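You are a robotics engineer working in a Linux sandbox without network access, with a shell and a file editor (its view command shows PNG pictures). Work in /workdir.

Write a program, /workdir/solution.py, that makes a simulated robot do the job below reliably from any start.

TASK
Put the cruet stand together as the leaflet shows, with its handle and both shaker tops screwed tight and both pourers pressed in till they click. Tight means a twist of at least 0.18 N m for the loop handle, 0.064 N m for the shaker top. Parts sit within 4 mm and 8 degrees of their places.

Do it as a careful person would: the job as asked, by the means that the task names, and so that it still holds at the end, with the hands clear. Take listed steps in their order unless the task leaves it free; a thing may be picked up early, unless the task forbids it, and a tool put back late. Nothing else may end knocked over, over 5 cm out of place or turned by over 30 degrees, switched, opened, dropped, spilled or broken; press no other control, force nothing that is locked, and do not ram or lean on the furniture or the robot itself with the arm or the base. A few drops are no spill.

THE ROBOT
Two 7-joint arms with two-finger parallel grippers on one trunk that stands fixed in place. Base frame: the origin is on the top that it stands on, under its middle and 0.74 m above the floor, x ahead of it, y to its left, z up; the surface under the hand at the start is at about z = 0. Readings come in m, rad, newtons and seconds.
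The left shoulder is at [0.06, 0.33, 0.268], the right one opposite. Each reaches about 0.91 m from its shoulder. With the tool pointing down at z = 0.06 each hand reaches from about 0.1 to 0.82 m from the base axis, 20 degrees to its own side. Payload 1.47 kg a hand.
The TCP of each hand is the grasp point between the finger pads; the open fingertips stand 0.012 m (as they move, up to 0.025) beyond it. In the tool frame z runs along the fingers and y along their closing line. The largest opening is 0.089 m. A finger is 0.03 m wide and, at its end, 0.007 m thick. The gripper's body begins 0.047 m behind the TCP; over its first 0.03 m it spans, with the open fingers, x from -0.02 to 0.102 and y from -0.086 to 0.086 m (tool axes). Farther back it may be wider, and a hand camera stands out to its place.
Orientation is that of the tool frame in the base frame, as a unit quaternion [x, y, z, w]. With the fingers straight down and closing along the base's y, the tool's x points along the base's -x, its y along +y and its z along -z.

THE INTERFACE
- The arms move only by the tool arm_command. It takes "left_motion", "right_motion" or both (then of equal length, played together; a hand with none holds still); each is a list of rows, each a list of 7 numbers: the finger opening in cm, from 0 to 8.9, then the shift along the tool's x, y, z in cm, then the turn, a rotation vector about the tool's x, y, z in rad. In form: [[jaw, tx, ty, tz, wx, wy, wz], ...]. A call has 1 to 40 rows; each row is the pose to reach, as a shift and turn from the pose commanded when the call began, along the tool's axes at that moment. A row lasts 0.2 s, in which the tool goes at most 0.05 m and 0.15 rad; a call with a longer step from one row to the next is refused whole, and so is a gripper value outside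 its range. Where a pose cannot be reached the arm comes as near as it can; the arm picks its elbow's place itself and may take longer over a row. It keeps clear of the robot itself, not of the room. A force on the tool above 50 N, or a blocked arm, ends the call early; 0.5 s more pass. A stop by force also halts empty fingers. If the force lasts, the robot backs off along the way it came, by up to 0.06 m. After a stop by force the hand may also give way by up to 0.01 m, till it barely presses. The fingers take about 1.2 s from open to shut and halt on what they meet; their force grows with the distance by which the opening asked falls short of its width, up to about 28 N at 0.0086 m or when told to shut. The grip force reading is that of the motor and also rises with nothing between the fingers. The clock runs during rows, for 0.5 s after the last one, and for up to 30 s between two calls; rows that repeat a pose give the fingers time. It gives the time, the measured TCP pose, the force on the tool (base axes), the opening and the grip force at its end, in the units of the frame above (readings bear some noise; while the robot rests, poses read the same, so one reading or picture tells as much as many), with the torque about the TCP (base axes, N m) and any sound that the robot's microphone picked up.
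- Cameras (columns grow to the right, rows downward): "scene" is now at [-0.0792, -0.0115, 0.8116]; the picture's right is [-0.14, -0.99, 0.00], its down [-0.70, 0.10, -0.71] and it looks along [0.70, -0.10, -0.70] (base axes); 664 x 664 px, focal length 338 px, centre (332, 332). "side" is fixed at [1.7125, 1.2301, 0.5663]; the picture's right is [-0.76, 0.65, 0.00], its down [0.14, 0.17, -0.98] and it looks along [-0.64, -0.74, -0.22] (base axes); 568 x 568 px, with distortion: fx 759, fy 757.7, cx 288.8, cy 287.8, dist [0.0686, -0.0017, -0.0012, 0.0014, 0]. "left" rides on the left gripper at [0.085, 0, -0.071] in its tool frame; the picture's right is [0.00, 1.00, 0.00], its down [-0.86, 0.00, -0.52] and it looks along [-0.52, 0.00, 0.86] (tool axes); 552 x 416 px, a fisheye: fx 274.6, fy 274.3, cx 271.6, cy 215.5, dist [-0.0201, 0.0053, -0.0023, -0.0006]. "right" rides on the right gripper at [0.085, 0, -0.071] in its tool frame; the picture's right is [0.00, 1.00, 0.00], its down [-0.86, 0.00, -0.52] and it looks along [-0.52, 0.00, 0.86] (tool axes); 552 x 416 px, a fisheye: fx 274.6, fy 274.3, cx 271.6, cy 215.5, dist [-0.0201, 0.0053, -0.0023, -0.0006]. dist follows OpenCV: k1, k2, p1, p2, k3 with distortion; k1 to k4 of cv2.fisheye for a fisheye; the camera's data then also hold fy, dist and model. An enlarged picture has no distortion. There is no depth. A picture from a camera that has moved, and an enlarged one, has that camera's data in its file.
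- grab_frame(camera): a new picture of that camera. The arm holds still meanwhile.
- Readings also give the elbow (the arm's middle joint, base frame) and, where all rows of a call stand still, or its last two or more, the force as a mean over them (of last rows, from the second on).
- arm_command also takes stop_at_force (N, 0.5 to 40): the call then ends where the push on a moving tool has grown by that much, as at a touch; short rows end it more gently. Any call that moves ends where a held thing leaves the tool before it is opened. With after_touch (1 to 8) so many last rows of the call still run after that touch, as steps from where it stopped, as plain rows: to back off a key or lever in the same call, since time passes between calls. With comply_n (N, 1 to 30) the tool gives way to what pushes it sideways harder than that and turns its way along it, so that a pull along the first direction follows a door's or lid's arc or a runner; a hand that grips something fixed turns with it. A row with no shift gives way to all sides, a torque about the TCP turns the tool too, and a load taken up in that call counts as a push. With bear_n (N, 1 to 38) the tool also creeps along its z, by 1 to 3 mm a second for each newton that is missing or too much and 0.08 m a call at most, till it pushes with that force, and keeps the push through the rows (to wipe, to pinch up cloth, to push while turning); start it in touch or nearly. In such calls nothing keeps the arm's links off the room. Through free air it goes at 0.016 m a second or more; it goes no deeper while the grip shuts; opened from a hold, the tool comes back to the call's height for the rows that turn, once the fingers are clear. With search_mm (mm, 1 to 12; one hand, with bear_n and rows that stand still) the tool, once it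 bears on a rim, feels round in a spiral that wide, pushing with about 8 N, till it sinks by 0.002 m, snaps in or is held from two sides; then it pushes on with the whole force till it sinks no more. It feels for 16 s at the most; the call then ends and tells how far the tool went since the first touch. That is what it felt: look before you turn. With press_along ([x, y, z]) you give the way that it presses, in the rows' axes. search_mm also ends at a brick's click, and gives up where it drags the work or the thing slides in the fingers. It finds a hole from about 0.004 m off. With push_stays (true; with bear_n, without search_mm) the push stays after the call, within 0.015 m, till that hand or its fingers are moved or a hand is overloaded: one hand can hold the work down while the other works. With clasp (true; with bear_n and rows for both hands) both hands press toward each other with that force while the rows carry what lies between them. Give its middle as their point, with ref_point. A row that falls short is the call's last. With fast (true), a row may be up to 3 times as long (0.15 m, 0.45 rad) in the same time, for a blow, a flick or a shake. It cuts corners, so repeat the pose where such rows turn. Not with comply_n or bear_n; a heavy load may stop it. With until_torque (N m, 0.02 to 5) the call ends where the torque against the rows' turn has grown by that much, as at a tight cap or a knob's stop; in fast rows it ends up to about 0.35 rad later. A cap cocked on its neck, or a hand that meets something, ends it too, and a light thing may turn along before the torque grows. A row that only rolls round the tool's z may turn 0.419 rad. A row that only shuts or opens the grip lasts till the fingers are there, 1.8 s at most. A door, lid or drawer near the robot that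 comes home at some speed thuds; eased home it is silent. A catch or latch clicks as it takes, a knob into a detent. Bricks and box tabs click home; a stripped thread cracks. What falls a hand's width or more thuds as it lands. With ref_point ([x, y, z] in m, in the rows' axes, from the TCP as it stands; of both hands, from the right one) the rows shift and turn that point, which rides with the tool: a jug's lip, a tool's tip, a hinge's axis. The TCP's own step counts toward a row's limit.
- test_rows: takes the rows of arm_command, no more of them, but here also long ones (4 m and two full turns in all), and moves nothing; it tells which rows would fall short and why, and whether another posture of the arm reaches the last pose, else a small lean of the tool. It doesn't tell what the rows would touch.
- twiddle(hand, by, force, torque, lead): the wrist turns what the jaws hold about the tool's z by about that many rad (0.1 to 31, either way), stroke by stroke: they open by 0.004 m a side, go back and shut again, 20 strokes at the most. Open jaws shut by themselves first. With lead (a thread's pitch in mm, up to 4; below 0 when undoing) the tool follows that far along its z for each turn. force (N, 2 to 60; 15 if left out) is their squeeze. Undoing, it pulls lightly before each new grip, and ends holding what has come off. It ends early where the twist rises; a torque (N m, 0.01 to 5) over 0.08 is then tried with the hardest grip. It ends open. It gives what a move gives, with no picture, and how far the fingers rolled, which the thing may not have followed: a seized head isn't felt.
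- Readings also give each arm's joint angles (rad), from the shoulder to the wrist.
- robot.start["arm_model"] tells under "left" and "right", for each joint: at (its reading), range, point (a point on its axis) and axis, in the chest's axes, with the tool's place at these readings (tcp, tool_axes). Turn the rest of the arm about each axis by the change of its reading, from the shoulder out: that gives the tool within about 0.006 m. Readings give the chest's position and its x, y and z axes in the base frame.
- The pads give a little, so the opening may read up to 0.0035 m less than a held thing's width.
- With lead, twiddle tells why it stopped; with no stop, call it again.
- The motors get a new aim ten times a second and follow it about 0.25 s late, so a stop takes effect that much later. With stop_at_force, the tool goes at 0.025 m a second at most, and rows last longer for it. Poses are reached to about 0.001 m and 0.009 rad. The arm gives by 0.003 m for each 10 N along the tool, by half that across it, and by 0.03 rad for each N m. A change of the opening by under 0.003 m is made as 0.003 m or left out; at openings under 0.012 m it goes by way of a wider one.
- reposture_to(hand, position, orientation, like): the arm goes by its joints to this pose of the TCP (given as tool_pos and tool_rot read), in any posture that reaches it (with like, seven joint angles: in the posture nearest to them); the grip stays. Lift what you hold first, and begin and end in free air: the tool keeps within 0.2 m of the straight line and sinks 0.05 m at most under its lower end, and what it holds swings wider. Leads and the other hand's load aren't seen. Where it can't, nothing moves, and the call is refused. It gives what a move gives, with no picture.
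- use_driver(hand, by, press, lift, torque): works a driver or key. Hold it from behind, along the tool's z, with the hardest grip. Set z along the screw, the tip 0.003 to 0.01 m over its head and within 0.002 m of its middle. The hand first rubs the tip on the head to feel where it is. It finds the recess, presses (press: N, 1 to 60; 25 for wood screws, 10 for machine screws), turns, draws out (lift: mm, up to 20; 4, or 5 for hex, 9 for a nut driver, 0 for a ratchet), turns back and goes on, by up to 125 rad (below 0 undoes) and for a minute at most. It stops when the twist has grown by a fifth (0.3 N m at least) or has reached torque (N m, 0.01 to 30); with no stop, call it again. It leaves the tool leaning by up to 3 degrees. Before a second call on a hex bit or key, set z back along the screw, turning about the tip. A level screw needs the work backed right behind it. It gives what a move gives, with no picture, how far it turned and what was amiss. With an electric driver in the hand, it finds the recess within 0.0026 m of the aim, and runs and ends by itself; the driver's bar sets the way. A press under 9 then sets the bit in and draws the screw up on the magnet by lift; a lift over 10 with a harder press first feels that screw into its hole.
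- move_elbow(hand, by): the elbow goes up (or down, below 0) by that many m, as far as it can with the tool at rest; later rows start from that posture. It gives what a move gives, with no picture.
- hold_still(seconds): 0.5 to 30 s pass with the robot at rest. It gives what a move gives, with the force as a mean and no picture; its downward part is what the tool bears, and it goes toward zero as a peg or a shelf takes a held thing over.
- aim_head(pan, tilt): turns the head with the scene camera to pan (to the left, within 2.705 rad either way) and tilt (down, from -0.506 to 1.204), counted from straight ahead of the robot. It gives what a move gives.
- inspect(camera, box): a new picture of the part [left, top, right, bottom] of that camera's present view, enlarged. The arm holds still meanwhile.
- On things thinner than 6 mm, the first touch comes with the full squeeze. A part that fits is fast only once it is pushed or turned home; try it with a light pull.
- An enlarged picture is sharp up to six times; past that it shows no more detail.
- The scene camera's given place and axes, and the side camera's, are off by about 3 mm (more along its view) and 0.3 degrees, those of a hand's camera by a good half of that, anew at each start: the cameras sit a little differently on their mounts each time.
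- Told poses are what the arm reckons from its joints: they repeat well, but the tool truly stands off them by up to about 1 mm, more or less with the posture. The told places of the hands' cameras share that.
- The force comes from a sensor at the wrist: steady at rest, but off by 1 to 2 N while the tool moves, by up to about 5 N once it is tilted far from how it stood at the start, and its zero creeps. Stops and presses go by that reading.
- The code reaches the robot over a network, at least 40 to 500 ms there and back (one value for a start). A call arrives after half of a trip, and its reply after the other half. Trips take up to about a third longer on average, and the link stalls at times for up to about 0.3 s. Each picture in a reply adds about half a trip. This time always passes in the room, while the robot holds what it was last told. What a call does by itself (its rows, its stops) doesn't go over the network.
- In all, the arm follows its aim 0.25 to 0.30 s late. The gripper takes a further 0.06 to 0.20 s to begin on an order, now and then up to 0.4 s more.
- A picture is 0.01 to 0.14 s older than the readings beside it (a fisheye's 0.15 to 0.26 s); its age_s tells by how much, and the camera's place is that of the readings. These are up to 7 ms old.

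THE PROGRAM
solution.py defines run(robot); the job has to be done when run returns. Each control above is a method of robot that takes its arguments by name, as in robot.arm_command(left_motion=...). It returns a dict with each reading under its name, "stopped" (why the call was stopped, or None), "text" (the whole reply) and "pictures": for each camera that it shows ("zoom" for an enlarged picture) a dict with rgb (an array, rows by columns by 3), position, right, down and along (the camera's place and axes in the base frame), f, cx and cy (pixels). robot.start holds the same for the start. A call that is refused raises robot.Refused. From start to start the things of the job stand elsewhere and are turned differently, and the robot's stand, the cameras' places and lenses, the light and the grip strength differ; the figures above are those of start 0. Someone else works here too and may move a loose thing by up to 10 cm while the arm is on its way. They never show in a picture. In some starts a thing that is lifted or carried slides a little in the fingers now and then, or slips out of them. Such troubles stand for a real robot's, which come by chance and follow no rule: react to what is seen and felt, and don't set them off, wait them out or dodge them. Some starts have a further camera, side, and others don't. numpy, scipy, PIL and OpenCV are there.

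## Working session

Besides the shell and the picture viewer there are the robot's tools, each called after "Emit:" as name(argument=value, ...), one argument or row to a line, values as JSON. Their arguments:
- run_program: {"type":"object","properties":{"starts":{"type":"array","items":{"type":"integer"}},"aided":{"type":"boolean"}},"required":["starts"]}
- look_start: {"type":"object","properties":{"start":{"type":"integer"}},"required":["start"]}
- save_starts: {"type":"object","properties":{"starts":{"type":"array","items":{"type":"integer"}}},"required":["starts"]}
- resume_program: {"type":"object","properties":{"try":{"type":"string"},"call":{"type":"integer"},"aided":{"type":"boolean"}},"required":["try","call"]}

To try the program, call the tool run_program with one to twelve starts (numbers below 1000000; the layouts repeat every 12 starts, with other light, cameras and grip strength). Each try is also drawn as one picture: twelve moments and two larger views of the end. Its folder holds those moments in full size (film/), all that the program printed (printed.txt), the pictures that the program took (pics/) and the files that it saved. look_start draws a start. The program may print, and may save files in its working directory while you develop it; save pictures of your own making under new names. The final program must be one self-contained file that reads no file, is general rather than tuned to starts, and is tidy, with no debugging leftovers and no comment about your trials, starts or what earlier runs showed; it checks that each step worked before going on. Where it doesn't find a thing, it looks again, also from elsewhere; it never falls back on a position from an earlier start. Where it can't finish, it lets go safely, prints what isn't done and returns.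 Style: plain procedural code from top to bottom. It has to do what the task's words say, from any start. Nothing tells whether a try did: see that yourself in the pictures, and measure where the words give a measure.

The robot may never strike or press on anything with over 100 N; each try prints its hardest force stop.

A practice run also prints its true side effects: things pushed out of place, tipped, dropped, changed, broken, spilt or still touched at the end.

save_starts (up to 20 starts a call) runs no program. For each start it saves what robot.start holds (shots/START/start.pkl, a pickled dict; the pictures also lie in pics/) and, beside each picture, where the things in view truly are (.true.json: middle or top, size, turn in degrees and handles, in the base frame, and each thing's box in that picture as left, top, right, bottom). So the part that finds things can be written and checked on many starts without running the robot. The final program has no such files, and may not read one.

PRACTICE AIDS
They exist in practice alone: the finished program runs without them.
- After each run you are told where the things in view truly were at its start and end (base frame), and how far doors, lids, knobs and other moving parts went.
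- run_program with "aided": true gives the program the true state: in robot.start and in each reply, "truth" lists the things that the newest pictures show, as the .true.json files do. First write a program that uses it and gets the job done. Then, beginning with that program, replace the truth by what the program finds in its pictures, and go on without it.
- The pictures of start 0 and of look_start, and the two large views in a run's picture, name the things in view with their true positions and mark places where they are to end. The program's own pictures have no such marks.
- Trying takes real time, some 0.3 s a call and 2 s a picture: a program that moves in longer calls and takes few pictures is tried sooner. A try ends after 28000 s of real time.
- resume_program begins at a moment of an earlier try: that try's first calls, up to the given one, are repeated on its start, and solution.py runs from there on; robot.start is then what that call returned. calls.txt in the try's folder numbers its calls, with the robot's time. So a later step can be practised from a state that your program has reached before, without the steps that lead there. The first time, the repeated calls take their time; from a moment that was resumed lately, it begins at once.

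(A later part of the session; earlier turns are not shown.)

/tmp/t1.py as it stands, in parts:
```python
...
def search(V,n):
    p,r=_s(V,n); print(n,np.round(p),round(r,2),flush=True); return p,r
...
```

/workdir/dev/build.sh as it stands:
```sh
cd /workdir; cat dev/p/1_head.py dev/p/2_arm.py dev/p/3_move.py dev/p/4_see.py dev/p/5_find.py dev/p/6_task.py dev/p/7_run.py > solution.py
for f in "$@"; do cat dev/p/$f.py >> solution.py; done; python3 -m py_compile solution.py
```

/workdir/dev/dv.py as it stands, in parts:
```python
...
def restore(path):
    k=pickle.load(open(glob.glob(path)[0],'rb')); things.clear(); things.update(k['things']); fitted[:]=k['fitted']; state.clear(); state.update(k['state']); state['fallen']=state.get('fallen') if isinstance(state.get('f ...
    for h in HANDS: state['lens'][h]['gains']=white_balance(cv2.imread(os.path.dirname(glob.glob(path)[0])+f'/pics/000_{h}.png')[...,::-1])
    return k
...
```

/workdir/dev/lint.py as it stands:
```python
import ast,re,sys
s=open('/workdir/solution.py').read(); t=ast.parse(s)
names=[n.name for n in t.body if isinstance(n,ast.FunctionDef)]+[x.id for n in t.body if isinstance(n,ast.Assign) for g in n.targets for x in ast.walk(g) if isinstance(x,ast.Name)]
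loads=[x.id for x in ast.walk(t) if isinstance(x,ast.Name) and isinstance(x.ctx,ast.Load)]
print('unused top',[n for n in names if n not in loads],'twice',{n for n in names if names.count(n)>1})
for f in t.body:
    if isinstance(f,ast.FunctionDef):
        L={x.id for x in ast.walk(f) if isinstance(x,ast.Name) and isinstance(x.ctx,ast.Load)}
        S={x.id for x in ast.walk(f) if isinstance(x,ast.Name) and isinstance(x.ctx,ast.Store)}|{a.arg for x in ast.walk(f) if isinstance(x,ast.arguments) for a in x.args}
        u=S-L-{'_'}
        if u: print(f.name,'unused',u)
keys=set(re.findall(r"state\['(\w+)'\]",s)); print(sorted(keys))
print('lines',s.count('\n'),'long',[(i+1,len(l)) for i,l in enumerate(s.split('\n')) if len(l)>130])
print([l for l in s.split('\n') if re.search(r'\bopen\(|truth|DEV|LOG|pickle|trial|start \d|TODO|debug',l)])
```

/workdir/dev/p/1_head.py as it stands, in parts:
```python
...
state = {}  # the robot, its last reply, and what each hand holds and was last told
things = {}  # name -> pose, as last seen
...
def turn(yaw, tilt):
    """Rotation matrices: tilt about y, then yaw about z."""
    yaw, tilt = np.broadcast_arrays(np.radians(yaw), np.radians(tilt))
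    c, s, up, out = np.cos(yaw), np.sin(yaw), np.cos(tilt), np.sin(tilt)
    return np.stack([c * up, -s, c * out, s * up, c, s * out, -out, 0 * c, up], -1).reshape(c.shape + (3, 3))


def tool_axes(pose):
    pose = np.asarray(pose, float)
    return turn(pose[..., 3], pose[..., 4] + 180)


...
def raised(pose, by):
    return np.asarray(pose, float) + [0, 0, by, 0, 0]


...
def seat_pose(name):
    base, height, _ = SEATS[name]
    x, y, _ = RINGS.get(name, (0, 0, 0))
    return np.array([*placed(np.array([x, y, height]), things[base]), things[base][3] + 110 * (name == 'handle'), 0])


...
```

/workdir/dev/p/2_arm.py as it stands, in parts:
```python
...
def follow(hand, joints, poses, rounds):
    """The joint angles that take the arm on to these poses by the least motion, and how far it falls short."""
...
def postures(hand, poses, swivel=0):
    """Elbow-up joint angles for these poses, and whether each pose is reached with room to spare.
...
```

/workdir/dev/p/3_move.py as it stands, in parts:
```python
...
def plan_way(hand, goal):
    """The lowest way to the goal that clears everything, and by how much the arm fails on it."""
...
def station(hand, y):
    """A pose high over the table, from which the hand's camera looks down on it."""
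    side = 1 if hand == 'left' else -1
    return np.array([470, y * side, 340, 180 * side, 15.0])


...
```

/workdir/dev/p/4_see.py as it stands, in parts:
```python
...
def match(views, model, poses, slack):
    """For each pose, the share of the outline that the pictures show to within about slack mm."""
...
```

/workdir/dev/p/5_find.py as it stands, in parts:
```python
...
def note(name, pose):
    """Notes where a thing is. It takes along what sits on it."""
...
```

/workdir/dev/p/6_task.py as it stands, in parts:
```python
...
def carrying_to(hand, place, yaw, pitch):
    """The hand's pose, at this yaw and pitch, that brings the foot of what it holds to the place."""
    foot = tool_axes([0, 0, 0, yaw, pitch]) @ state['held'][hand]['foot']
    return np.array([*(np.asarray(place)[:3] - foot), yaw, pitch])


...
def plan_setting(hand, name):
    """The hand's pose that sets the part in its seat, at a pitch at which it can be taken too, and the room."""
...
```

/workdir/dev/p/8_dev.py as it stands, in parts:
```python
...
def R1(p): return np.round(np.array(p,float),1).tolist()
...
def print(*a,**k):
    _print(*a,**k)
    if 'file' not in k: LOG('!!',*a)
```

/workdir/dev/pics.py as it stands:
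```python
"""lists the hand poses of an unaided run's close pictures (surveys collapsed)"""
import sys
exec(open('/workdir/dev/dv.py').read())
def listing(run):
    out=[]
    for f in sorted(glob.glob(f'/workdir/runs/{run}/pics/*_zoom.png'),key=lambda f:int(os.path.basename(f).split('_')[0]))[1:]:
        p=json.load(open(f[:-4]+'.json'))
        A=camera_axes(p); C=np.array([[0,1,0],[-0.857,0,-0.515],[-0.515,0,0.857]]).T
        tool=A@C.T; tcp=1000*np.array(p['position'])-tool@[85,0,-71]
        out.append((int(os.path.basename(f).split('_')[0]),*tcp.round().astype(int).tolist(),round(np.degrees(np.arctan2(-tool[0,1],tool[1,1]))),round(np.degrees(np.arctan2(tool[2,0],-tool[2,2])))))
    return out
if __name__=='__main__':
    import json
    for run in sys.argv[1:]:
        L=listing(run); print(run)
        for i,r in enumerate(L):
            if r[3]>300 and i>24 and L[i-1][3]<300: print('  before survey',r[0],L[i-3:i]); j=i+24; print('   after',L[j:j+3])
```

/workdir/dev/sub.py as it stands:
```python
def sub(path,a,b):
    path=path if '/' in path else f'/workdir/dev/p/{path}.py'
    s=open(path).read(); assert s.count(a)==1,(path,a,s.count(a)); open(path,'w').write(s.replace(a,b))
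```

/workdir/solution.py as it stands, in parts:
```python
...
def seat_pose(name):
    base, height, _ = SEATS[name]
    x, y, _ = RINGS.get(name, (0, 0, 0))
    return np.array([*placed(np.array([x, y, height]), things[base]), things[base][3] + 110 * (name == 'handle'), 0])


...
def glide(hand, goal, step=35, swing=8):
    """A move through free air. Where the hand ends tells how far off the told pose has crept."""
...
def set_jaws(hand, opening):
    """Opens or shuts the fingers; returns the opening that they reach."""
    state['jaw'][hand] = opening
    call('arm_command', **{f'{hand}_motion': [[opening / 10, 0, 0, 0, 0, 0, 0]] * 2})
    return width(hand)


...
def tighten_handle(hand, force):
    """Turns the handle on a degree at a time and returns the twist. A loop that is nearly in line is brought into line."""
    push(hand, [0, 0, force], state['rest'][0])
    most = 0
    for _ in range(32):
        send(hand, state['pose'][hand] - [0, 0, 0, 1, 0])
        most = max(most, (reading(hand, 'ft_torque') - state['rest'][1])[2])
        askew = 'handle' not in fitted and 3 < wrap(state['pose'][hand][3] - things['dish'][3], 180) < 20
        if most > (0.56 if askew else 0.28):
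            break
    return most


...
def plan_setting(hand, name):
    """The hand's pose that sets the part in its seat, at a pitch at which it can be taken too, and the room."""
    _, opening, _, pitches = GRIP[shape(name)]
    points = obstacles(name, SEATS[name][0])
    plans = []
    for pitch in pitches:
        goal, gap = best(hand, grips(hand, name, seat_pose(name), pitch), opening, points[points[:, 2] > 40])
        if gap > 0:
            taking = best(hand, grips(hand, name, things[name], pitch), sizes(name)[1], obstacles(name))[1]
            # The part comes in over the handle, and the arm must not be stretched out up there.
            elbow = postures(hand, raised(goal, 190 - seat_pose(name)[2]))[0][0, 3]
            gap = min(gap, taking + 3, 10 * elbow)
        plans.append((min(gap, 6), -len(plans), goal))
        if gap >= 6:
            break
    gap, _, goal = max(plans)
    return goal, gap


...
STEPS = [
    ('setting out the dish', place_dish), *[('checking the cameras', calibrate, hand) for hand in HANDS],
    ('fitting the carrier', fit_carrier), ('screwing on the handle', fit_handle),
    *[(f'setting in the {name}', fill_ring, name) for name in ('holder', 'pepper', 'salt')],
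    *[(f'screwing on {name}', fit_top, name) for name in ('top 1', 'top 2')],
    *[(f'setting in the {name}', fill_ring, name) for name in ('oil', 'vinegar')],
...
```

```bash
cd /workdir; cat > /tmp/t4.py <<'E'
exec(open('/workdir/dev/dv.py').read())
k=restore('/workdir/runs/070_start149/a081.pkl')
hand='left'; name='vinegar'; state['pose']['right']=station('right',480)
for x in (500,510,520,525,530,535,540,545):
    note('dish',np.array([x,-101,0,things['dish'][3],0])); state['failed']=[]
    goal,gap=plan_setting(hand,name); J,good=postures(hand,raised(goal,184)); short=follow(hand,J,raised(goal,184)[None],0)[1][0]
    grip=np.array([468,94,127,150,0.]); tool=tool_axes(grip)
    state['held'][hand]=dict(name=name,origin=grip,foot=(things[name][:3]-grip[:3])@tool*[1,0,1],axes=tool.T@turn(grip[3],0))
    state['jaw'][hand]=0; state['pose'][hand]=grip
    r=dict(state['reply']); r['left_tool_pos']=grip[:3]/1000; r['left_tool_rot']=Rotation.from_matrix(tool).as_quat(); r['left_joint angles']=postures(hand,grip)[0][0]; r['left_gripper_width']=0.021; state['reply']=r
    lookout=carrying_to(hand,raised(seat_pose(name),33+16+8),*goal[3:])
    way,fault=plan_way(hand,lookout); print(x,R1(goal),'gap',round(gap,1),'elbow',round(J[0,3],2),'short',round(short,1),'fault',round(fault,1),'top',way[:,2].max().round())
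    state['held'][hand]=None
E
python3 /tmp/t4.py
```

```text
500 [498.1, -148.0, 129.0, 110.0, 0.0] gap 6 elbow 0.69 short 0.0 fault 0.0 top 312.0
510 [508.1, -148.0, 129.0, 110.0, 0.0] gap 4.9 elbow 0.49 short 0.0 fault 0.0 top 312.0
520 [518.1, -148.0, 129.0, 110.0, 0.0] gap 3.0 elbow 0.3 short 5.2 fault 1.2 top 312.0
525 [523.1, -148.0, 129.0, 110.0, 0.0] gap 5.9 elbow 0.59 short 10.0 fault 5.1 top 312.0
530 [528.1, -148.0, 129.0, 110.0, 0.0] gap 6 elbow 0.69 short 16.1 fault 8.0 top 312.0
535 [533.1, -148.0, 129.0, 110.0, 0.0] gap 6.0 elbow 0.6 short 16.7 fault 11.0 top 312.0
540 [538.1, -148.0, 129.0, 130.0, 0.0] gap -100.0 elbow 0.6 short 19.7 fault 14.0 top 312.0
545 [543.1, -148.0, 129.0, 140.0, 0.0] gap -100.0 elbow 0.6 short 22.6 fault 17.5 top 312.0
```

```bash
cd /workdir; python3 - <<'E'
exec(open('/workdir/dev/sub.py').read())
sub('6_task','''            elbow = postures(hand, raised(goal, 190 - seat_pose(name)[2]))[0][0, 3]
            gap = min(gap, taking + 3, 10 * elbow)
''','''            high = raised([goal], 190 - seat_pose(name)[2])
            joints, short = follow(hand, postures(hand, high)[0], high, 0)
            gap = min(gap, taking + 3, 10 * joints[0, 3] if short[0] < 1 else 2)
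''')
E
python3 /tmp/t4.py; bash dev/build.sh; python3 dev/lint.py | tail -2; cp solution.py dev/sol_073.py; md5sum solution.py
```

```text
500 [498.1, -148.0, 129.0, 110.0, 0.0] gap 6 elbow 0.69 short 0.0 fault 0.0 top 312.0
510 [508.1, -148.0, 129.0, 110.0, 0.0] gap 4.9 elbow 0.49 short 0.0 fault 0.0 top 312.0
520 [518.1, -148.0, 129.0, 110.0, 0.0] gap 2 elbow 0.3 short 5.2 fault 1.2 top 312.0
525 [523.1, -148.0, 129.0, 110.0, 0.0] gap 2 elbow 0.59 short 10.0 fault 5.1 top 312.0
530 [528.1, -148.0, 129.0, 110.0, 0.0] gap 2 elbow 0.69 short 16.1 fault 8.0 top 312.0
535 [533.1, -148.0, 129.0, 110.0, 0.0] gap 2 elbow 0.6 short 16.7 fault 11.0 top 312.0
540 [538.1, -148.0, 129.0, 130.0, 0.0] gap -100.0 elbow 0.6 short 19.7 fault 14.0 top 312.0
545 [543.1, -148.0, 129.0, 140.0, 0.0] gap -100.0 elbow 0.6 short 22.6 fault 17.5 top 312.0
lines 1653 long []
[]
8575a74af1f0a28f58188c5b1d851a52  solution.py
```

Emit:
run_program(
  starts=[173,163,164,165,166,167],
)

```text
start 173: the program ran to its end; ended at 1216 s after 654 calls; force stops 0; side effects: none; picture: runs/073_start173/film.png
truly, at the start (base frame, m): cruet stand dish middle [0.586, -0.139, 0.044], turned 12.0 degrees; ring carrier middle [0.47, -0.462, 0.038], turned 98.0 degrees; oil cruet middle [0.616, -0.387, 0.059], turned 98.0 degrees; vinegar cruet middle [0.468, 0.095, 0.059], turned 96.0 degrees; salt shaker middle [0.567, 0.106, 0.035], turned 96.0 degrees; pepper shaker middle [0.627, -0.466, 0.035], turned 98.0 degrees; toothpick holder middle [0.657, 0.111, 0.038], turned 96.0 degrees; loop handle middle [0.577, -0.548, 0.052], turned 98.0 degrees; pourer middle [0.673, 0.288, 0.016], turned -13.0 degrees; pourer middle [0.584, 0.257, 0.016], turned -43.0 degrees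; shaker top middle [0.468, 0.194, 0.013], turned 83.0 degrees; shaker top middle [0.56, 0.185, 0.013], turned 75.0 degrees; cruet leaflet middle [0.223, -0.038, 0.133], turned 86.0 degrees; right cruet tray middle [0.56, 0.176, 0.008], turned 96.0 degrees
truly, at the end (base frame, m): cruet stand dish middle [0.532, -0.104, 0.044], turned -70.0 degrees; ring carrier middle [0.539, -0.102, 0.04], turned 110.0 degrees; oil cruet middle [0.517, -0.148, 0.061], turned -2.0 degrees; vinegar cruet middle [0.492, -0.081, 0.061], turned -63.0 degrees; salt shaker middle [0.571, -0.14, 0.037], turned -44.0 degrees; pepper shaker middle [0.54, -0.05, 0.037], turned -168.0 degrees; toothpick holder middle [0.579, -0.087, 0.04], turned -164.0 degrees; loop handle middle [0.532, -0.104, 0.122], turned 111.0 degrees; pourer middle [0.517, -0.148, 0.131], turned -150.0 degrees; pourer middle [0.492, -0.081, 0.131], turned 153.0 degrees; shaker top middle [0.571, -0.14, 0.065], turned -167.0 degrees; shaker top middle [0.54, -0.05, 0.065], turned -40.0 degrees; red staff t-shirt middle [0.513, 0.487, 0.044], its own corners (two of the hem, then the upper outer ends) [[0.521, 0.392, 0.005], [0.494, 0.497, 0.002], [0.642, 0.406, 0.012], [0.453, 0.417, 0.001]], the middle of its top edge [0.545, 0.597, 0.005], 12% lying open; left cruet tray middle [0.527, -0.474, 0.01], turned 98.0 degrees
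The cruet stand is together.

start 163: the program ran to its end; ended at 1605 s after 844 calls; force stops 0; side effects: none; picture: runs/073_start163/film.png
truly, at the start (base frame, m): cruet stand dish middle [0.516, 0.134, 0.044], turned 83.0 degrees; ring carrier middle [0.42, -0.179, 0.038], turned 88.0 degrees; oil cruet middle [0.577, -0.13, 0.059], turned 88.0 degrees; vinegar cruet middle [0.397, 0.355, 0.059], turned 90.0 degrees; salt shaker middle [0.497, 0.355, 0.035], turned 90.0 degrees; pepper shaker middle [0.573, -0.21, 0.035], turned 88.0 degrees; toothpick holder middle [0.587, 0.35, 0.038], turned 90.0 degrees; loop handle middle [0.511, -0.283, 0.052], turned 88.0 degrees; pourer middle [0.411, 0.452, 0.016], turned -83.0 degrees; pourer middle [0.496, 0.588, 0.012], turned 29.0 degrees; shaker top middle [0.535, 0.417, 0.013], turned -179.0 degrees; shaker top middle [0.472, 0.435, 0.013], turned 14.0 degrees; cruet leaflet middle [0.176, -0.006, 0.133], turned 93.0 degrees; left cruet tray middle [0.474, -0.201, 0.01], turned 88.0 degrees
truly, at the end (base frame, m): cruet stand dish middle [0.516, 0.067, 0.044], turned 38.0 degrees; ring carrier middle [0.523, 0.071, 0.04], turned 127.0 degrees; oil cruet middle [0.515, 0.02, 0.061], turned 148.0 degrees; vinegar cruet middle [0.471, 0.077, 0.061], turned 70.0 degrees; salt shaker middle [0.565, 0.045, 0.037], turned -125.0 degrees; pepper shaker middle [0.51, 0.119, 0.037], turned 145.0 degrees; toothpick holder middle [0.556, 0.097, 0.04], turned 109.0 degrees; loop handle middle [0.516, 0.067, 0.122], turned -64.0 degrees; pourer middle [0.515, 0.02, 0.131], turned 91.0 degrees; pourer middle [0.471, 0.077, 0.131], turned -118.0 degrees; shaker top middle [0.51, 0.119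, 0.065], turned -57.0 degrees; shaker top middle [0.565, 0.045, 0.065], turned 39.0 degrees; right cruet tray middle [0.497, 0.425, 0.008], turned 90.0 degrees; red staff t-shirt middle [0.463, 0.737, 0.044], its own corners (two of the hem, then the upper outer ends) [[0.472, 0.642, 0.005], [0.444, 0.747, 0.002], [0.592, 0.656, 0.012], [0.403, 0.667, 0.001]], the middle of its top edge [0.495, 0.848, 0.005], 12% lying open; left cruet tray middle [0.474, -0.201, 0.01], turned 88.0 degrees
Mishap: the carrier has slipped out of the fingers.
Mishap: the pourer 2 has slipped out of the fingers.
Mishap: the fingers did not get hold of the pourer 2.
The cruet stand is together.

start 164: the program ran to its end; ended at 1171 s after 642 calls; force stops 0; side effects: none; picture: runs/073_start164/film.png
truly, at the start (base frame, m): cruet stand dish middle [0.613, -0.135, 0.044], turned 176.0 degrees; ring carrier middle [0.492, -0.409, 0.038], turned 91.0 degrees; oil cruet middle [0.646, -0.353, 0.059], turned 91.0 degrees; vinegar cruet middle [0.447, 0.105, 0.059], turned 90.0 degrees; salt shaker middle [0.547, 0.105, 0.035], turned 90.0 degrees; pepper shaker middle [0.647, -0.433, 0.035], turned 91.0 degrees; toothpick holder middle [0.637, 0.1, 0.038], turned 90.0 degrees; loop handle middle [0.588, -0.508, 0.052], turned 91.0 degrees; pourer middle [0.629, 0.316, 0.015], turned 66.0 degrees; pourer middle [0.481, 0.153, 0.016], turned 159.0 degrees; shaker top middle [0.584, 0.162, 0.013], turned 5.0 degrees; shaker top middle [0.553, 0.342, 0.009], turned 46.0 degrees; right cruet tray middle [0.547, 0.175, 0.008], turned 90.0 degrees; cruet leaflet middle [0.223, -0.028, 0.133], turned 100.0 degrees; red staff t-shirt middle [0.512, 0.487,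 0.044], its own corners (two of the hem, then the upper outer ends) [[0.521, 0.393, 0.005], [0.493, 0.497, 0.002], [0.642, 0.406, 0.012], [0.453, 0.417, 0.001]], the middle of its top edge [0.545, 0.598, 0.005], 12% lying open
truly, at the end (base frame, m): cruet stand dish middle [0.514, -0.104, 0.044], turned -111.0 degrees; ring carrier middle [0.507, -0.101, 0.04], turned -111.0 degrees; oil cruet middle [0.555, -0.082, 0.061], turned 110.0 degrees; vinegar cruet middle [0.529, -0.148, 0.061], turned 81.0 degrees; salt shaker middle [0.507, -0.052, 0.037], turned 78.0 degrees; pepper shaker middle [0.473, -0.14, 0.037], turned -124.0 degrees; toothpick holder middle [0.467, -0.086, 0.04], turned -161.0 degrees; loop handle middle [0.514, -0.104, 0.122], turned -112.0 degrees; pourer middle [0.555, -0.082, 0.131], turned 37.0 degrees; pourer middle [0.529, -0.148, 0.131], turned -109.0 degrees; shaker top middle [0.473, -0.14, 0.065], turned -109.0 degrees; shaker top middle [0.507, -0.052, 0.065], turned 144.0 degrees; red staff t-shirt middle [0.512, 0.487, 0.044], its own corners (two of the hem, then the upper outer ends) [[0.521, 0.393, 0.005], [0.493, 0.497, 0.002], [0.642, 0.406, 0.012], [0.453, 0.417, 0.001]], the middle of its top edge [0.545, 0.598, 0.005], 12% lying open; left cruet tray middle [0.547, -0.429, 0.01], turned 91.0 degrees
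The cruet stand is together.

start 165: the program ran to its end; ended at 1214 s after 675 calls; force stops 0; side effects: none; picture: runs/073_start165/film.png
truly, at the start (base frame, m): cruet stand dish middle [0.589, -0.125, 0.044], turned -151.0 degrees; ring carrier middle [0.476, -0.408, 0.038], turned 87.0 degrees; oil cruet middle [0.633, -0.362, 0.059], turned 87.0 degrees; vinegar cruet middle [0.463, 0.1, 0.059], turned 90.0 degrees; salt shaker middle [0.563, 0.099, 0.035], turned 90.0 degrees; pepper shaker middle [0.629, -0.442, 0.035], turned 87.0 degrees; toothpick holder middle [0.653, 0.093, 0.038], turned 90.0 degrees; loop handle middle [0.565, -0.513, 0.052], turned 87.0 degrees; pourer middle [0.527, 0.221, 0.016], turned -136.0 degrees; pourer middle [0.449, 0.319, 0.014], turned 109.0 degrees; shaker top middle [0.624, 0.272, 0.013], turned 17.0 degrees; shaker top middle [0.58, 0.18, 0.013], turned 35.0 degrees; right cruet tray middle [0.563, 0.169, 0.008], turned 90.0 degrees; cruet leaflet middle [0.231, -0.037, 0.133], turned 98.0 degrees; red staff t-shirt middle [0.512, 0.487, 0.044], its own corners (two of the hem, then the upper outer ends) [[0.521, 0.393, 0.005], [0.493, 0.497, 0.002], [0.642, 0.406, 0.012], [0.453, 0.417, 0.001]], the middle of its top edge [0.545, 0.598, 0.005], 12% lying open; left cruet tray middle [0.529, -0.431, 0.01], turned 87.0 degrees
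truly, at the end (base frame, m): cruet stand dish middle [0.501, -0.114, 0.044], turned -112.0 degrees; ring carrier middle [0.493, -0.111, 0.04], turned -112.0 degrees; oil cruet middle [0.542, -0.092, 0.061], turned 119.0 degrees; vinegar cruet middle [0.515, -0.158, 0.061], turned 69.0 degrees; salt shaker middle [0.494, -0.061, 0.037], turned 24.0 degrees; pepper shaker middle [0.459, -0.148, 0.037], turned -109.0 degrees; toothpick holder middle [0.454, -0.094, 0.04], turned 177.0 degrees; loop handle middle [0.501, -0.114, 0.122], turned -113.0 degrees; pourer middle [0.542, -0.092, 0.131], turned 63.0 degrees; pourer middle [0.515, -0.158, 0.131], turned -91.0 degrees; shaker top middle [0.494, -0.061, 0.065], turned -125.0 degrees; shaker top middle [0.459, -0.148, 0.065], turned 63.0 degrees; red staff t-shirt middle [0.512, 0.487, 0.044], its own corners (two of the hem, then the upper outer ends) [[0.521, 0.393, 0.005], [0.493, 0.497, 0.002], [0.642, 0.406, 0.012], [0.453, 0.417, 0.001]], the middle of its top edge [0.545, 0.598, 0.005], 12% lying open; left cruet tray middle [0.529, -0.431, 0.01], turned 87.0 degrees
The cruet stand is together.

start 166: the program ran to its end; ended at 1097 s after 627 calls; force stops 0; side effects: none; picture: runs/073_start166/film.png
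truly, at the start (base frame, m): cruet stand dish middle [0.637, -0.096, 0.044], turned 179.0 degrees; ring carrier middle [0.498, -0.452, 0.038], turned 80.0 degrees; oil cruet middle [0.659, -0.424, 0.059], turned 80.0 degrees; vinegar cruet middle [0.456, 0.109, 0.059], turned 87.0 degrees; salt shaker middle [0.556, 0.105, 0.035], turned 87.0 degrees; pepper shaker middle [0.646, -0.502, 0.035], turned 80.0 degrees; toothpick holder middle [0.646, 0.095, 0.038], turned 87.0 degrees; loop handle middle [0.574, -0.566, 0.052], turned 80.0 degrees; pourer middle [0.459, 0.224, 0.016], turned -68.0 degrees; pourer middle [0.51, 0.162, 0.016], turned 151.0 degrees; shaker top middle [0.583, 0.154, 0.013], turned 40.0 degrees; shaker top middle [0.664, 0.191, 0.013], turned 177.0 degrees; cruet leaflet middle [0.232, -0.117, 0.133], turned 92.0 degrees; right cruet tray middle [0.56, 0.175, 0.008], turned 87.0 degrees; red staff t-shirt middle [0.512, 0.487, 0.044], its own corners (two of the hem, then the upper outer ends) [[0.521, 0.393, 0.005], [0.493, 0.497, 0.002], [0.642, 0.406, 0.012], [0.453, 0.417, 0.001]], the middle of its top edge [0.545, 0.598, 0.005], 12% lying open
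truly, at the end (base frame, m): cruet stand dish middle [0.502, -0.1, 0.044], turned -131.0 degrees; ring carrier middle [0.496, -0.095, 0.04], turned -131.0 degrees; oil cruet middle [0.549, -0.092, 0.061], turned 100.0 degrees; vinegar cruet middle [0.502, -0.147, 0.061], turned 57.0 degrees; salt shaker middle [0.513, -0.047, 0.037], turned 73.0 degrees; pepper shaker middle [0.451, -0.119, 0.037], turned -57.0 degrees; toothpick holder middle [0.464, -0.067, 0.04], turned -63.0 degrees; loop handle middle [0.502, -0.1, 0.122], turned -130.0 degrees; pourer middle [0.549, -0.092, 0.131], turned 61.0 degrees; pourer middle [0.502, -0.147, 0.131], turned -130.0 degrees; shaker top middle [0.513, -0.047, 0.065], turned -175.0 degrees; shaker top middle [0.451, -0.119, 0.065], turned 98.0 degrees; red staff t-shirt middle [0.512, 0.487, 0.044], its own corners (two of the hem, then the upper outer ends) [[0.521, 0.393, 0.005], [0.493, 0.497, 0.002], [0.642, 0.406, 0.012], [0.453, 0.417, 0.001]], the middle of its top edge [0.545, 0.598, 0.005], 12% lying open; left cruet tray middle [0.548, -0.481, 0.01], turned 80.0 degrees
The cruet stand is together.

start 167: the program ran to its end; ended at 1314 s after 787 calls; force stops 0; side effects: none; picture: runs/073_start167/film.png
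truly, at the start (base frame, m): cruet stand dish middle [0.524, -0.066, 0.044], turned 64.0 degrees; ring carrier middle [0.431, -0.323, 0.038], turned 92.0 degrees; oil cruet middle [0.583, -0.263, 0.059], turned 92.0 degrees; vinegar cruet middle [0.397, 0.255, 0.059], turned 90.0 degrees; salt shaker middle [0.497, 0.255, 0.035], turned 90.0 degrees; pepper shaker middle [0.586, -0.343, 0.035], turned 92.0 degrees; toothpick holder middle [0.587, 0.25, 0.038], turned 90.0 degrees; loop handle middle [0.528, -0.42, 0.052], turned 92.0 degrees; pourer middle [0.514, 0.468, 0.014], turned 93.0 degrees; pourer middle [0.442, 0.425, 0.016], turned -75.0 degrees; shaker top middle [0.478, 0.334, 0.013], turned 153.0 degrees; shaker top middle [0.401, 0.365, 0.013], turned -43.0 degrees; right cruet tray middle [0.497, 0.325, 0.008], turned 90.0 degrees; cruet leaflet middle [0.164, 0.015, 0.133], turned 88.0 degrees
truly, at the end (base frame, m): cruet stand dish middle [0.502, 0.009, 0.044], turned 39.0 degrees; ring carrier middle [0.508, 0.014, 0.04], turned 129.0 degrees; oil cruet middle [0.502, -0.039, 0.061], turned 160.0 degrees; vinegar cruet middle [0.457, 0.017, 0.061], turned 82.0 degrees; salt shaker middle [0.551, -0.011, 0.037], turned -43.0 degrees; pepper shaker middle [0.493, 0.061, 0.037], turned 157.0 degrees; toothpick holder middle [0.541, 0.041, 0.04], turned 159.0 degrees; loop handle middle [0.502, 0.009, 0.122], turned 132.0 degrees; pourer middle [0.502, -0.039, 0.131], turned 82.0 degrees; pourer middle [0.457, 0.017, 0.131], turned 158.0 degrees; shaker top middle [0.493, 0.061, 0.065], turned 144.0 degrees; shaker top middle [0.551, -0.011, 0.065], turned 85.0 degrees; red staff t-shirt middle [0.463, 0.637, 0.044], its own corners (two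 of the hem, then the upper outer ends) [[0.472, 0.542, 0.005], [0.444, 0.647, 0.002], [0.592, 0.556, 0.012], [0.403, 0.567, 0.001]], the middle of its top edge [0.495, 0.748, 0.005], 12% lying open; left cruet tray middle [0.486, -0.341, 0.01], turned 92.0 degrees; right cruet tray middle [0.497, 0.325, 0.008], turned 90.0 degrees
Mishap: the left hand did not get where it should: stopped in row 4 (left hand): the held thing left the tool; the commanded pose is now the measured one.
Mishap: the fingers did not get hold of the pourer 1.
Mishap: the pourer 2 has slipped out of the fingers.
The cruet stand is together.
```

```bash
cd /workdir; md5sum solution.py dev/sol_073.py; awk '/STEP fit_handle/{f=1} /STEP fill_ring/{f=0} f' runs/065_start144/log.txt | sed -e 's/ \[[-0-9.]*, [-0-9.]*, [-0-9.]*, [-0-9.]*, [-0-9.]*, [-0-9.]*, [-0-9.]*\]//' -e 's/, /,/g' -e 's/\.0\b//g' -e 's/^ *//' | cut -c1-150 > /tmp/h144.txt; wc -l /tmp/h144.txt; sed -n '1,32p' /tmp/h144.txt; echo ...; grep -n -E 'FEEL|LOOK' /tmp/h144.txt; cat dev/p/9_slide.py | cut -c1-200; cat dev/hrel.py | cut -c1-200
```

```text
8575a74af1f0a28f58188c5b1d851a52  solution.py
8575a74af1f0a28f58188c5b1d851a52  dev/sol_073.py
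173 /tmp/h144.txt
== STEP fit_handle () a023 after call 154
GRASP right [566.2,-581.2,80,-281.6,0] gap 17.4 opening 40
#155 265 travel<grasp r [566,-582,140,168.4,0] F[-0.5,0.1,-0.5] T0 w39.6
LOOK k024 handle [568.4,-579.9,4,-14.2,0] rate 0.57 moved 2.5 ERR [0.4,1.1,0] true yaw 168 tilt 0
#157 266 grasp<insert r [568.6,-579.5,135.3,165.7,0] F[-0.2,0.2,-0.5] T0 w39.6
LOOK k025 handle [568.8,-581,4,-9.8,0] rate 0.56 moved 1.2 ERR [0.8,0,0] true yaw 168 tilt 0
#159 270 grasp<insert r [568.2,-580.7,114.5,80.2,-0.1] F[-0.5,-0.3,-0.4] T0 w39.6
#160 272 grasp<insert r [568.8,-580.9,80.5,80.3,-0.1] F[-0.4,0.4,-0.3] T0 w39.6
#161 274 set_jaws<grasp r [568.8,-580.9,80.4,80.3,-0.1] F[-0.7,0.2,-0.3] T0 w7.9
#162 277 travel<deliver r [569,-580.6,135.5,80.3,-0.1] F[-0.2,0.1,-1.6] T-0.01 w7.9
#163 283 travel<deliver r [501.2,-100,211.9,-150.1,-0.2] F[-0.1,0.2,-1.7] T0 w7.9
INHAND k026 handle shift [-0,-1.5,-0] rate 0.63 ERR [-0.4,2.1,28.5] true yaw -60 tilt 1
LOOK k027 dish [500.9,-99.5,0,-170.3,0] rate 0.58 moved 0.5 ERR [-1.1,0.5,0] true yaw -170 tilt 0
#166 285 lower<lower r [501.2,-100.3,211.9,-150.1,-0.1] F[-0.3,0.1,-1.7] T0 w7.9
#167 288 lower<lower r [502.1,-100,182.4,-150.1,0.1] F[1,2,-2.4] T-0.02 w7.9 stopped in row 15 (right hand): TOUCH
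LOWER short 28 aside [-1,-0.5]
#168 290 feel_for_seat<feel_for_seat r [501.2,-102,185.6,-150.1,-0.1] F[-0.1,0.4,-1.5] T0 w7.9
#169 291 feel_for_seat<feel_for_seat r [500.5,-102.3,182.1,-150.1,-0.1] F[-1.8,-0.7,-0.4] T0.01 w7.9 stopped in row 3 (right hand): TOUCH
#170 293 feel_for_seat<feel_for_seat r [500.9,-100.4,185.1,-150.2,-0.6] F[-2.7,-2.7,-0.2] T-0.01 w7.9
#171 294 feel_for_seat<feel_for_seat r [501.1,-100.1,182.4,-150.1,-0.3] F[-0.9,-0.6,-0.8] T0 w7.9 stopped in row 4 (right hand): TOUCH
#172 296 feel_for_seat<feel_for_seat r [501.8,-101.7,185.1,-150.1,0.2] F[-1.3,0.2,-1.6] T0 w7.9
#173 297 feel_for_seat<feel_for_seat r [501.9,-101.6,182.1,-150.1,0.4] F[-0.5,-0.1,-0.5] T0.01 w7.9 stopped in row 4 (right hand): TOUCH
#174 298 feel_for_seat<feel_for_seat r [502,-100.9,185,-150.1,0.3] F[-0.5,-0.6,-1.4] T0 w7.9
#175 300 feel_for_seat<feel_for_seat r [501.7,-100.3,182.5,-150.1,0.3] F[-0.6,-1.2,-0.6] T0 w7.9 stopped in row 3 (right hand): TOUCH
#176 301 feel_for_seat<feel_for_seat r [501.5,-100.9,185.8,-150.1,0.2] F[1.2,0.5,-2] T0 w7.9
#177 303 feel_for_seat<feel_for_seat r [500.9,-100.8,182.4,-150.1,0.1] F[0.8,0.4,-0.4] T0 w7.9 stopped in row 3 (right hand): TOUCH
#178 304 feel_for_seat<feel_for_seat r [502.4,-101.6,184.8,-150.5,-0.5] F[-0.1,1.2,-2.3] T0 w7.9
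#179 306 feel_for_seat<feel_for_seat r [502.8,-101.7,182.3,-150.6,-0.6] F[-0.6,-0.2,-0.1] T0 w7.9 stopped in row 4 (right hand): TOUCH
#180 307 feel_for_seat<feel_for_seat r [501,-100.1,185.5,-149.7,0.1] F[0.4,-1.9,-1.7] T0 w7.9
#181 308 feel_for_seat<feel_for_seat r [500.8,-99.5,182.3,-149.8,0.2] F[-0.7,-0.8,-0.2] T0.01 w7.9 stopped in row 4 (right hand): TOUCH
#182 310 feel_for_seat<feel_for_seat r [500.8,-101.8,185.5,-150.3,0.4] F[0.4,1.4,-1.1] T-0.01 w7.9
#183 311 feel_for_seat<feel_for_seat r [501.4,-102,182.3,-150.3,-0.2] F[0,0.4,0.2] T0 w7.9 stopped in row 4 (right hand): TOUCH
...
4:LOOK k024 handle [568.4,-579.9,4,-14.2,0] rate 0.57 moved 2.5 ERR [0.4,1.1,0] true yaw 168 tilt 0
6:LOOK k025 handle [568.8,-581,4,-9.8,0] rate 0.56 moved 1.2 ERR [0.8,0,0] true yaw 168 tilt 0
13:LOOK k027 dish [500.9,-99.5,0,-170.3,0] rate 0.58 moved 0.5 ERR [-1.1,0.5,0] true yaw -170 tilt 0
92:FEEL calls 75 [-0,2.7,28]
96:LOOK k028 handle [498.3,-102.4,78,118.7,0] rate 0.63 moved 3.9 ERR [-0.7,0.6,0] true yaw -61 tilt 0
99:LOOK k029 dish [498.1,-102.5,0,-171.4,0] rate 0.62 moved 4.2 ERR [-0.9,0.5,0] true yaw -172 tilt 0
101:LOOK k030 dish [497.7,-102.4,0,-171.4,0] rate 0.64 moved 0.4 ERR [-1.3,0.6,0] true yaw -172 tilt 0
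173:LOOK k031 dish [497.6,-102.7,0,-171.8,0] rate 0.61 moved 0.3 ERR [-1.4,0.3,0] true yaw -172 tilt 0

# ---- practice: the handle slides in the fingers at its first lift
_hold=hold
def hold(hand,name):
    if name!='handle' or DEV.get('slid'): return _hold(hand,name)
    DEV['slid']=by=[35,20,22,28][int(abs(state['robot'].start['left_tool_pos'][0]*1e4))%4]
    grip=state['pose'][hand].copy(); set_jaws(hand,14); glide(hand,raised(grip,by),10); set_jaws(hand,0); _hold(hand,name)
    state['held'][hand]['foot'][2]-=by; state['held'][hand]['origin']=grip; print('SLID by',by)
del STEPS[5:]
import pickle,glob,sys,numpy as np
for run in [r for p in sys.argv[1:] for r in sorted(glob.glob(f'/workdir/runs/{p}'))]:
    seq=[]
    for f in sorted(glob.glob(run+'/k[0-9]*.pkl')):
        try: k=pickle.load(open(f,'rb'))
        except Exception: continue
        T={t['name']:t for t in k.get('truth') or []}
        if 'handle' in k['fitted'] and 'loop handle' in T and 'ring carrier' in T:
            rel=round((T['loop handle']['yaw']-T['ring carrier']['yaw']+90)%180-90); ex=T['loop handle']
            if not seq or abs(rel-seq[-1][1])>=2: seq.append((k['calls'],rel))
    if seq: print(run[14:],seq)
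print(ex)
```

```bash
cd /workdir; awk '{printf "%s:%s ", $1,substr($4,1,3)}' runs/073_start163/calls.txt | cut -c1-3000 | tr ' ' '\n' | grep -v ':arm' | tr '\n' ' ' | cut -c400-1400; python3 - <<'E'
import sys; sys.argv=['x']
src=open('/workdir/dev/pics.py').read().split("if __name__")[0]
import json
exec(src)
L=listing('073_start163'); print([r for r in L if r[3]<300][8:26])
E
```

```text
s 111:ins 112:ins 114:rep 116:ins 117:ins 118:ins 119:ins 121:rep 123:ins 124:ins 125:ins 126:ins 128:ins 129:ins 130:ins 131:ins 133:rep 135:ins 137:ins 150:ins 153:rep 155:ins 157:ins 163:ins 164:ins 170:ins 172:rep 174:ins 176:ins 182:ins 183:ins 270:ins 272:ins 274:ins 343:ins 347:ins 349:ins 355:ins 356:ins 361:ins 364:rep 366:ins 368:ins 375:ins 376:ins 381:ins 383:rep 386:rep 388:ins 389: 
[(98, 501, 70, 150, -28, 0), (103, 413, -179, 132, 178, 0), (105, 412, -178, 127, 178, 0), (161, 499, 71, 135, -180, 0), (163, 499, 71, 130, -180, 0), (178, 518, 70, 135, -170, 0), (183, 412, -178, 132, 177, 0), (186, 412, -178, 127, 177, 0), (192, 520, 70, 185, -80, 0), (193, 520, 70, 185, -80, 0), (200, 520, 71, 134, -80, 0), (205, 511, -283, 140, 177, 0), (207, 512, -281, 136, 175, 0), (214, 518, 70, 212, -149, 0), (215, 518, 70, 212, -149, 0), (308, 523, 67, 239, -150, 1), (310, 520, 71, 214, -150, 1), (312, 515, 68, 209, -151, 0)]
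```

```bash
cd /workdir; sed -n '90,173p' /tmp/h144.txt | grep -v -E 'set_jaws' | cut -c1-125 | sed -e 's/fit_handle<fit_handle/fh/; s/<attempt//; s/tighten_handle<fit_handle/th/; s/stopped in row//' | awk 'NR<22 || NR>38'; echo; ls runs | grep -E '^06[0-9]' | tr '\n' ' '; python3 dev/hrel.py '065*' '070*' '06[0-4]*' '066*' '067*' '068*'| cut -c1-150
```

```text
#241 396 feel_for_seat<feel_for_seat r [502.6,-103.4,184.5,-150.3,-0.6] F[-3.6,0.4,-0.4] T0 w7.9
#242 398 feel_for_seat<feel_for_seat r [502.9,-103.3,182.4,-150.3,-0.3] F[-1.9,0,-0.2] T-0.01 w7.9  4 (right ha
FEEL calls 75 [-0,2.7,28]
#243 399 deliver<insert r [502.9,-103.2,182.3,-150.3,-0.3] F[-1.7,-0.4,0] T-0.01 w7.9  3 (right hand): TOUCH
#245 402 release<deliver r [504.5,-104.5,242.6,-150.5,0.1] F[0.1,0.2,-0.3] T-0.01 w39.6
LOOK k028 handle [498.3,-102.4,78,118.7,0] rate 0.63 moved 3.9 ERR [-0.7,0.6,0] true yaw -61 tilt 0
GRASP right [500.9,-99.5,154,-150.2,0] gap 40 opening 40
#247 404 travel<grasp r [501.5,-100.3,214.4,-150.3,0.4] F[0.1,0.3,-0.4] T-0.01 w39.6
LOOK k029 dish [498.1,-102.5,0,-171.4,0] rate 0.62 moved 4.2 ERR [-0.9,0.5,0] true yaw -172 tilt 0
#249 406 grasp<fit_handle r [498.7,-103,209.1,-151,0.3] F[-0.2,0.2,-0.5] T0 w39.6
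LOOK k030 dish [497.7,-102.4,0,-171.4,0] rate 0.64 moved 0.4 ERR [-1.3,0.6,0] true yaw -172 tilt 0
#251 407 grasp<fit_handle r [497.8,-102.7,188.5,-151,0.3] F[0,-0.1,-0.3] T0 w39.6
#252 410 grasp<fit_handle r [497.6,-102.6,153.8,-151.6,0.3] F[-0.1,0,-0.4] T0 w39.6
#254 412 fit_handle r [497.8,-102.7,153.8,-151.6,0.1] F[-1.1,-0.9,3] T0.01 w7.9
#255 416 fit_handle r [498.1,-102.2,153.6,117.7,0.3] F[-1.3,-0.5,3.3] T0.02 w7.9
#256 417 fit_handle r [498.1,-102.2,153.6,117.7,0.3] F[-0.1,0.1,0] T0.03 w7.9
#258 421 fit_handle r [498,-102.8,153.9,-62.4,-0.1] F[-0.1,0.1,-0.5] T0 w67.6
#260 424 fit_handle r [498.5,-102.4,153.7,-62.5,-0.2] F[-1.5,-0.7,3.3] T-0.01 w7.9
#261 430 fit_handle r [498.5,-102.8,153.1,117.5,-0.1] F[1.3,0.2,2.5] T0.02 w7.9
#262 431 fit_handle r [498.4,-102.8,153.2,117.5,-0] F[3,0.9,-0.4] T0.02 w7.9
#264 435 fit_handle r [497.9,-102.9,152.8,-62.4,-0.2] F[-0.1,0.3,-0.4] T0 w67.6
#291 503 fit_handle r [498.5,-103,150.7,117.2,0.1] F[0.8,-1.3,2.9] T0.01 w7.9
#292 504 fit_handle r [498.5,-103,150.7,117.1,0.1] F[2.9,-0.5,-0.6] T0 w7.9
#294 508 fit_handle r [497.6,-102.8,150.6,-62.4,0] F[0.1,0.1,-0.1] T-0.01 w67.2
#296 512 fit_handle r [498.1,-102.5,150.6,-62.5,0.1] F[-1.8,-1.1,3.6] T0.02 w7.9
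#297 518 fit_handle r [498.2,-102.5,150.1,117.3,0] F[-1.2,-1.1,3.8] T0.02 w7.9
#298 519 fit_handle r [498.2,-102.5,150.1,117.3,0] F[0.1,-0.1,0.5] T0.02 w7.9
#300 523 fit_handle r [497.5,-101.8,150,-62.7,-0.1] F[-0.2,0.1,0] T-0.01 w67.9
#302 526 fit_handle r [497.7,-101.8,149.9,-62.7,-0.1] F[-0.1,2.6,1.9] T0 w7.9
#303 531 fit_handle r [499.1,-102.4,149.6,-173.9,-0.2] F[0.2,1.3,0.4] T-0.08 w7.9  16 (right hand): TOR
#304 532 push<tighten_handle r [499.1,-102.4,149.6,-173.9,-0.2] F[-2.5,-0.5,5.6] T-0.06 w7.9
#305 533 push<tighten_handle r [499.1,-102.4,149.6,-173.9,-0.2] F[0.9,0.6,3.2] T-0.03 w7.9
#306 534 push<tighten_handle r [499.1,-102.4,149.6,-173.9,-0.2] F[-2.4,-0.5,5.8] T-0.04 w7.9
#307 535 push<tighten_handle r [499.1,-102.4,149.6,-173.9,-0.2] F[0.1,0.2,4.9] T-0.02 w7.9
#308 536 th r [499.1,-102.4,149.6,-174.7,-0.2] F[1.4,0.2,3.3] T0.13 w7.9
#309 537 th r [499.1,-102.4,149.6,-175.6,-0.2] F[1.4,0,2.9] T0.15 w7.9
#310 538 th r [499.1,-102.4,149.6,-176.7,-0.2] F[1.3,0,3.1] T0.16 w7.9
#311 538 th r [499.1,-102.4,149.6,-177.6,-0.2] F[1.3,-0.3,3.1] T0.18 w7.9
#312 539 th r [499.1,-102.5,149.6,-178.6,-0.2] F[1.4,0,3.2] T0.19 w7.9
#313 540 th r [499.1,-102.5,149.6,-179.7,-0.2] F[0.5,-1.5,3.7] T0.21 w7.9
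#314 541 th r [499.1,-102.5,149.6,179.3,-0.2] F[0.7,-1.3,3.7] T0.25 w7.9
#315 542 th r [499.1,-102.5,149.6,178.7,-0.2] F[0.8,-1.4,3.8] T0.23 w7.9
#316 543 th r [499.1,-102.5,149.6,177.6,-0.2] F[1,0.3,2.9] T0.25 w7.9
#317 544 th r [499.1,-102.5,149.6,176.4,-0.2] F[0.5,-1.3,3.5] T0.28 w7.9
#318 544 th r [499.1,-102.5,149.6,175.6,-0.1] F[0.6,-1.4,3.7] T0.3 w7.9
#321 550 release<leave_handle r [499.1,-102.6,209.7,175.6,0] F[-0.2,-0.2,-0.3] T0 w39.6
LOOK k031 dish [497.6,-102.7,0,-171.8,0] rate 0.61 moved 0.3 ERR [-1.4,0.3,0] true yaw -172 tilt 0

060_start124 060_start135 061_start125 061_start135 062_start137 062_start138 062_start139 062_start140 062_start141 062_start142 063_start135 064_start135 065_start135 065_start137 065_start140 065_start141 065_start143 065_start144 066_start135 067_start1 067_start6 068_start10 068_start11 068_start2 068_start3 068_start4 068_start5 068_start7 068_start8 068_start9 069_start145 069_start146 069_start147 069_start148 069_start149 069_start150 065_start135 [(196, 5), (464, 3), (672, 1)]
065_start137 [(192, 1), (387, -1)]
065_start140 [(195, 3)]
065_start141 [(200, 3), (423, 0), (636, -2)]
065_start143 [(199, 3), (274, 1)]
065_start144 [(327, -12), (521, -14)]
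070_start149 [(191, 3), (246, 1)]
070_start150 [(205, 2)]
060_start124 [(177, 2)]
060_start135 [(182, 6), (339, 11), (355, 8), (371, 26)]
061_start125 [(177, 2), (196, 0), (356, -2)]
061_start135 [(245, 5), (304, 2), (377, 0)]
{'name': 'loop handle', 'centre': [0.498, -0.101, 0.122], 'size': [0.049, 0.016, 0.096], 'yaw': -62.0, 'tilt': 0, 'foot_top_z': [0.074, 0.169]}
```

```bash
cd /workdir; for r in 065_start135 065_start137 065_start140 065_start141 065_start143 065_start144 070_start149 070_start150; do python3 - $r <<'E'
import sys,re
L=open(f'/workdir/runs/{sys.argv[1]}/log.txt').read().split('STEP fit_handle')[1].split('== STEP')[0].split('\n')
dish=[float(re.search(r'true yaw (-?\d+)',l)[1]) for l in L if 'LOOK' in l and ' dish ' in l and 'true yaw' in l]
est=[eval(l[l.index('['):l.index(']')+1])[3] for l in L if 'LOOK' in l and ' dish ' in l]
rows=[(eval(l[l.index('['):l.index(']')+1])[3],float(re.search(r' T(-?[\d.]+)',l)[1]),eval(l[l.index('F[')+1:].split(']')[0]+']')[2]) for l in L if re.match(r'#\d+ \d+ tighten_handle',l)]
print(sys.argv[1],'dish',est[-2],est[-1],'Fz',rows[-1][2],' '.join(f'{(y-est[-2]+90)%180-90:.0f}:{t:.2f}' for y,t,f in rows[::2]+rows[-1:]))
E
done
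```

```text
065_start135 dish -169.8 -171.2 Fz 6.9 18:0.17 15:0.19 14:0.24 12:0.30 10:0.33 8:0.39 6:0.45 4:0.47 4:0.47
065_start137 dish -169.8 -170.4 Fz 4.1 10:0.14 8:0.17 6:0.18 5:0.25 3:0.26 1:0.31 1:0.31
065_start140 dish -169.1 -169.5 Fz 5.1 11:0.16 9:0.17 7:0.19 5:0.23 3:0.27 2:0.30
065_start141 dish -169.5 -169.9 Fz 4.3 12:0.15 10:0.14 9:0.19 7:0.19 4:0.27 3:0.29 3:0.29
065_start143 dish -170.0 -170.4 Fz 5.9 11:0.15 9:0.19 8:0.19 5:0.24 3:0.27 2:0.30
065_start144 dish -171.4 -171.8 Fz 3.7 -3:0.13 -5:0.16 -7:0.19 -9:0.25 -11:0.25 -13:0.30 -13:0.30
070_start149 dish -169.9 -170.1 Fz 4.8 9:0.16 7:0.19 5:0.23 3:0.26 1:0.29 1:0.29
070_start150 dish -169.8 -170.0 Fz 4.6 14:0.13 12:0.14 10:0.16 8:0.19 6:0.22 4:0.27 2:0.30 2:0.30
```

```bash
cd /workdir; python3 - <<'E'
exec(open('/workdir/dev/sub.py').read())
sub('1_head',"things[base][3] + 110 * (name == 'handle'), 0])","things[base][3] + 117 * (name == 'handle'), 0])")
sub('6_task',"things['dish'][3], 180) < 20\n","things['dish'][3], 180) < 27\n")
E
cat > dev/p/9_slide.py <<'E'


# ---- practice: the handle slides in the fingers at its first lift (or not)
_hold=hold
def hold(hand,name):
    by=[0,24,0,28][int(abs(state['robot'].start['left_tool_pos'][0]*1e4))%4]
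    if name!='handle' or DEV.get('slid') or not by: return _hold(hand,name)
    DEV['slid']=by
    grip=state['pose'][hand].copy(); set_jaws(hand,14); glide(hand,raised(grip,by),10); set_jaws(hand,0); _hold(hand,name)
    state['held'][hand]['foot'][2]-=by; state['held'][hand]['origin']=grip; print('SLID by',by)
del STEPS[5:]
E
cat dev/build.sh; bash dev/build.sh 8_dev 9_slide; tail -12 solution.py | cut -c1-100
```

```text
cd /workdir; cat dev/p/1_head.py dev/p/2_arm.py dev/p/3_move.py dev/p/4_see.py dev/p/5_find.py dev/p/6_task.py dev/p/7_run.py > solution.py
for f in "$@"; do cat dev/p/$f.py >> solution.py; done; python3 -m py_compile solution.py
    if 'file' not in k: LOG('!!',*a)


# ---- practice: the handle slides in the fingers at its first lift (or not)
_hold=hold
def hold(hand,name):
    by=[0,24,0,28][int(abs(state['robot'].start['left_tool_pos'][0]*1e4))%4]
    if name!='handle' or DEV.get('slid') or not by: return _hold(hand,name)
    DEV['slid']=by
    grip=state['pose'][hand].copy(); set_jaws(hand,14); glide(hand,raised(grip,by),10); set_jaws(han
    state['held'][hand]['foot'][2]-=by; state['held'][hand]['origin']=grip; print('SLID by',by)
del STEPS[5:]
```

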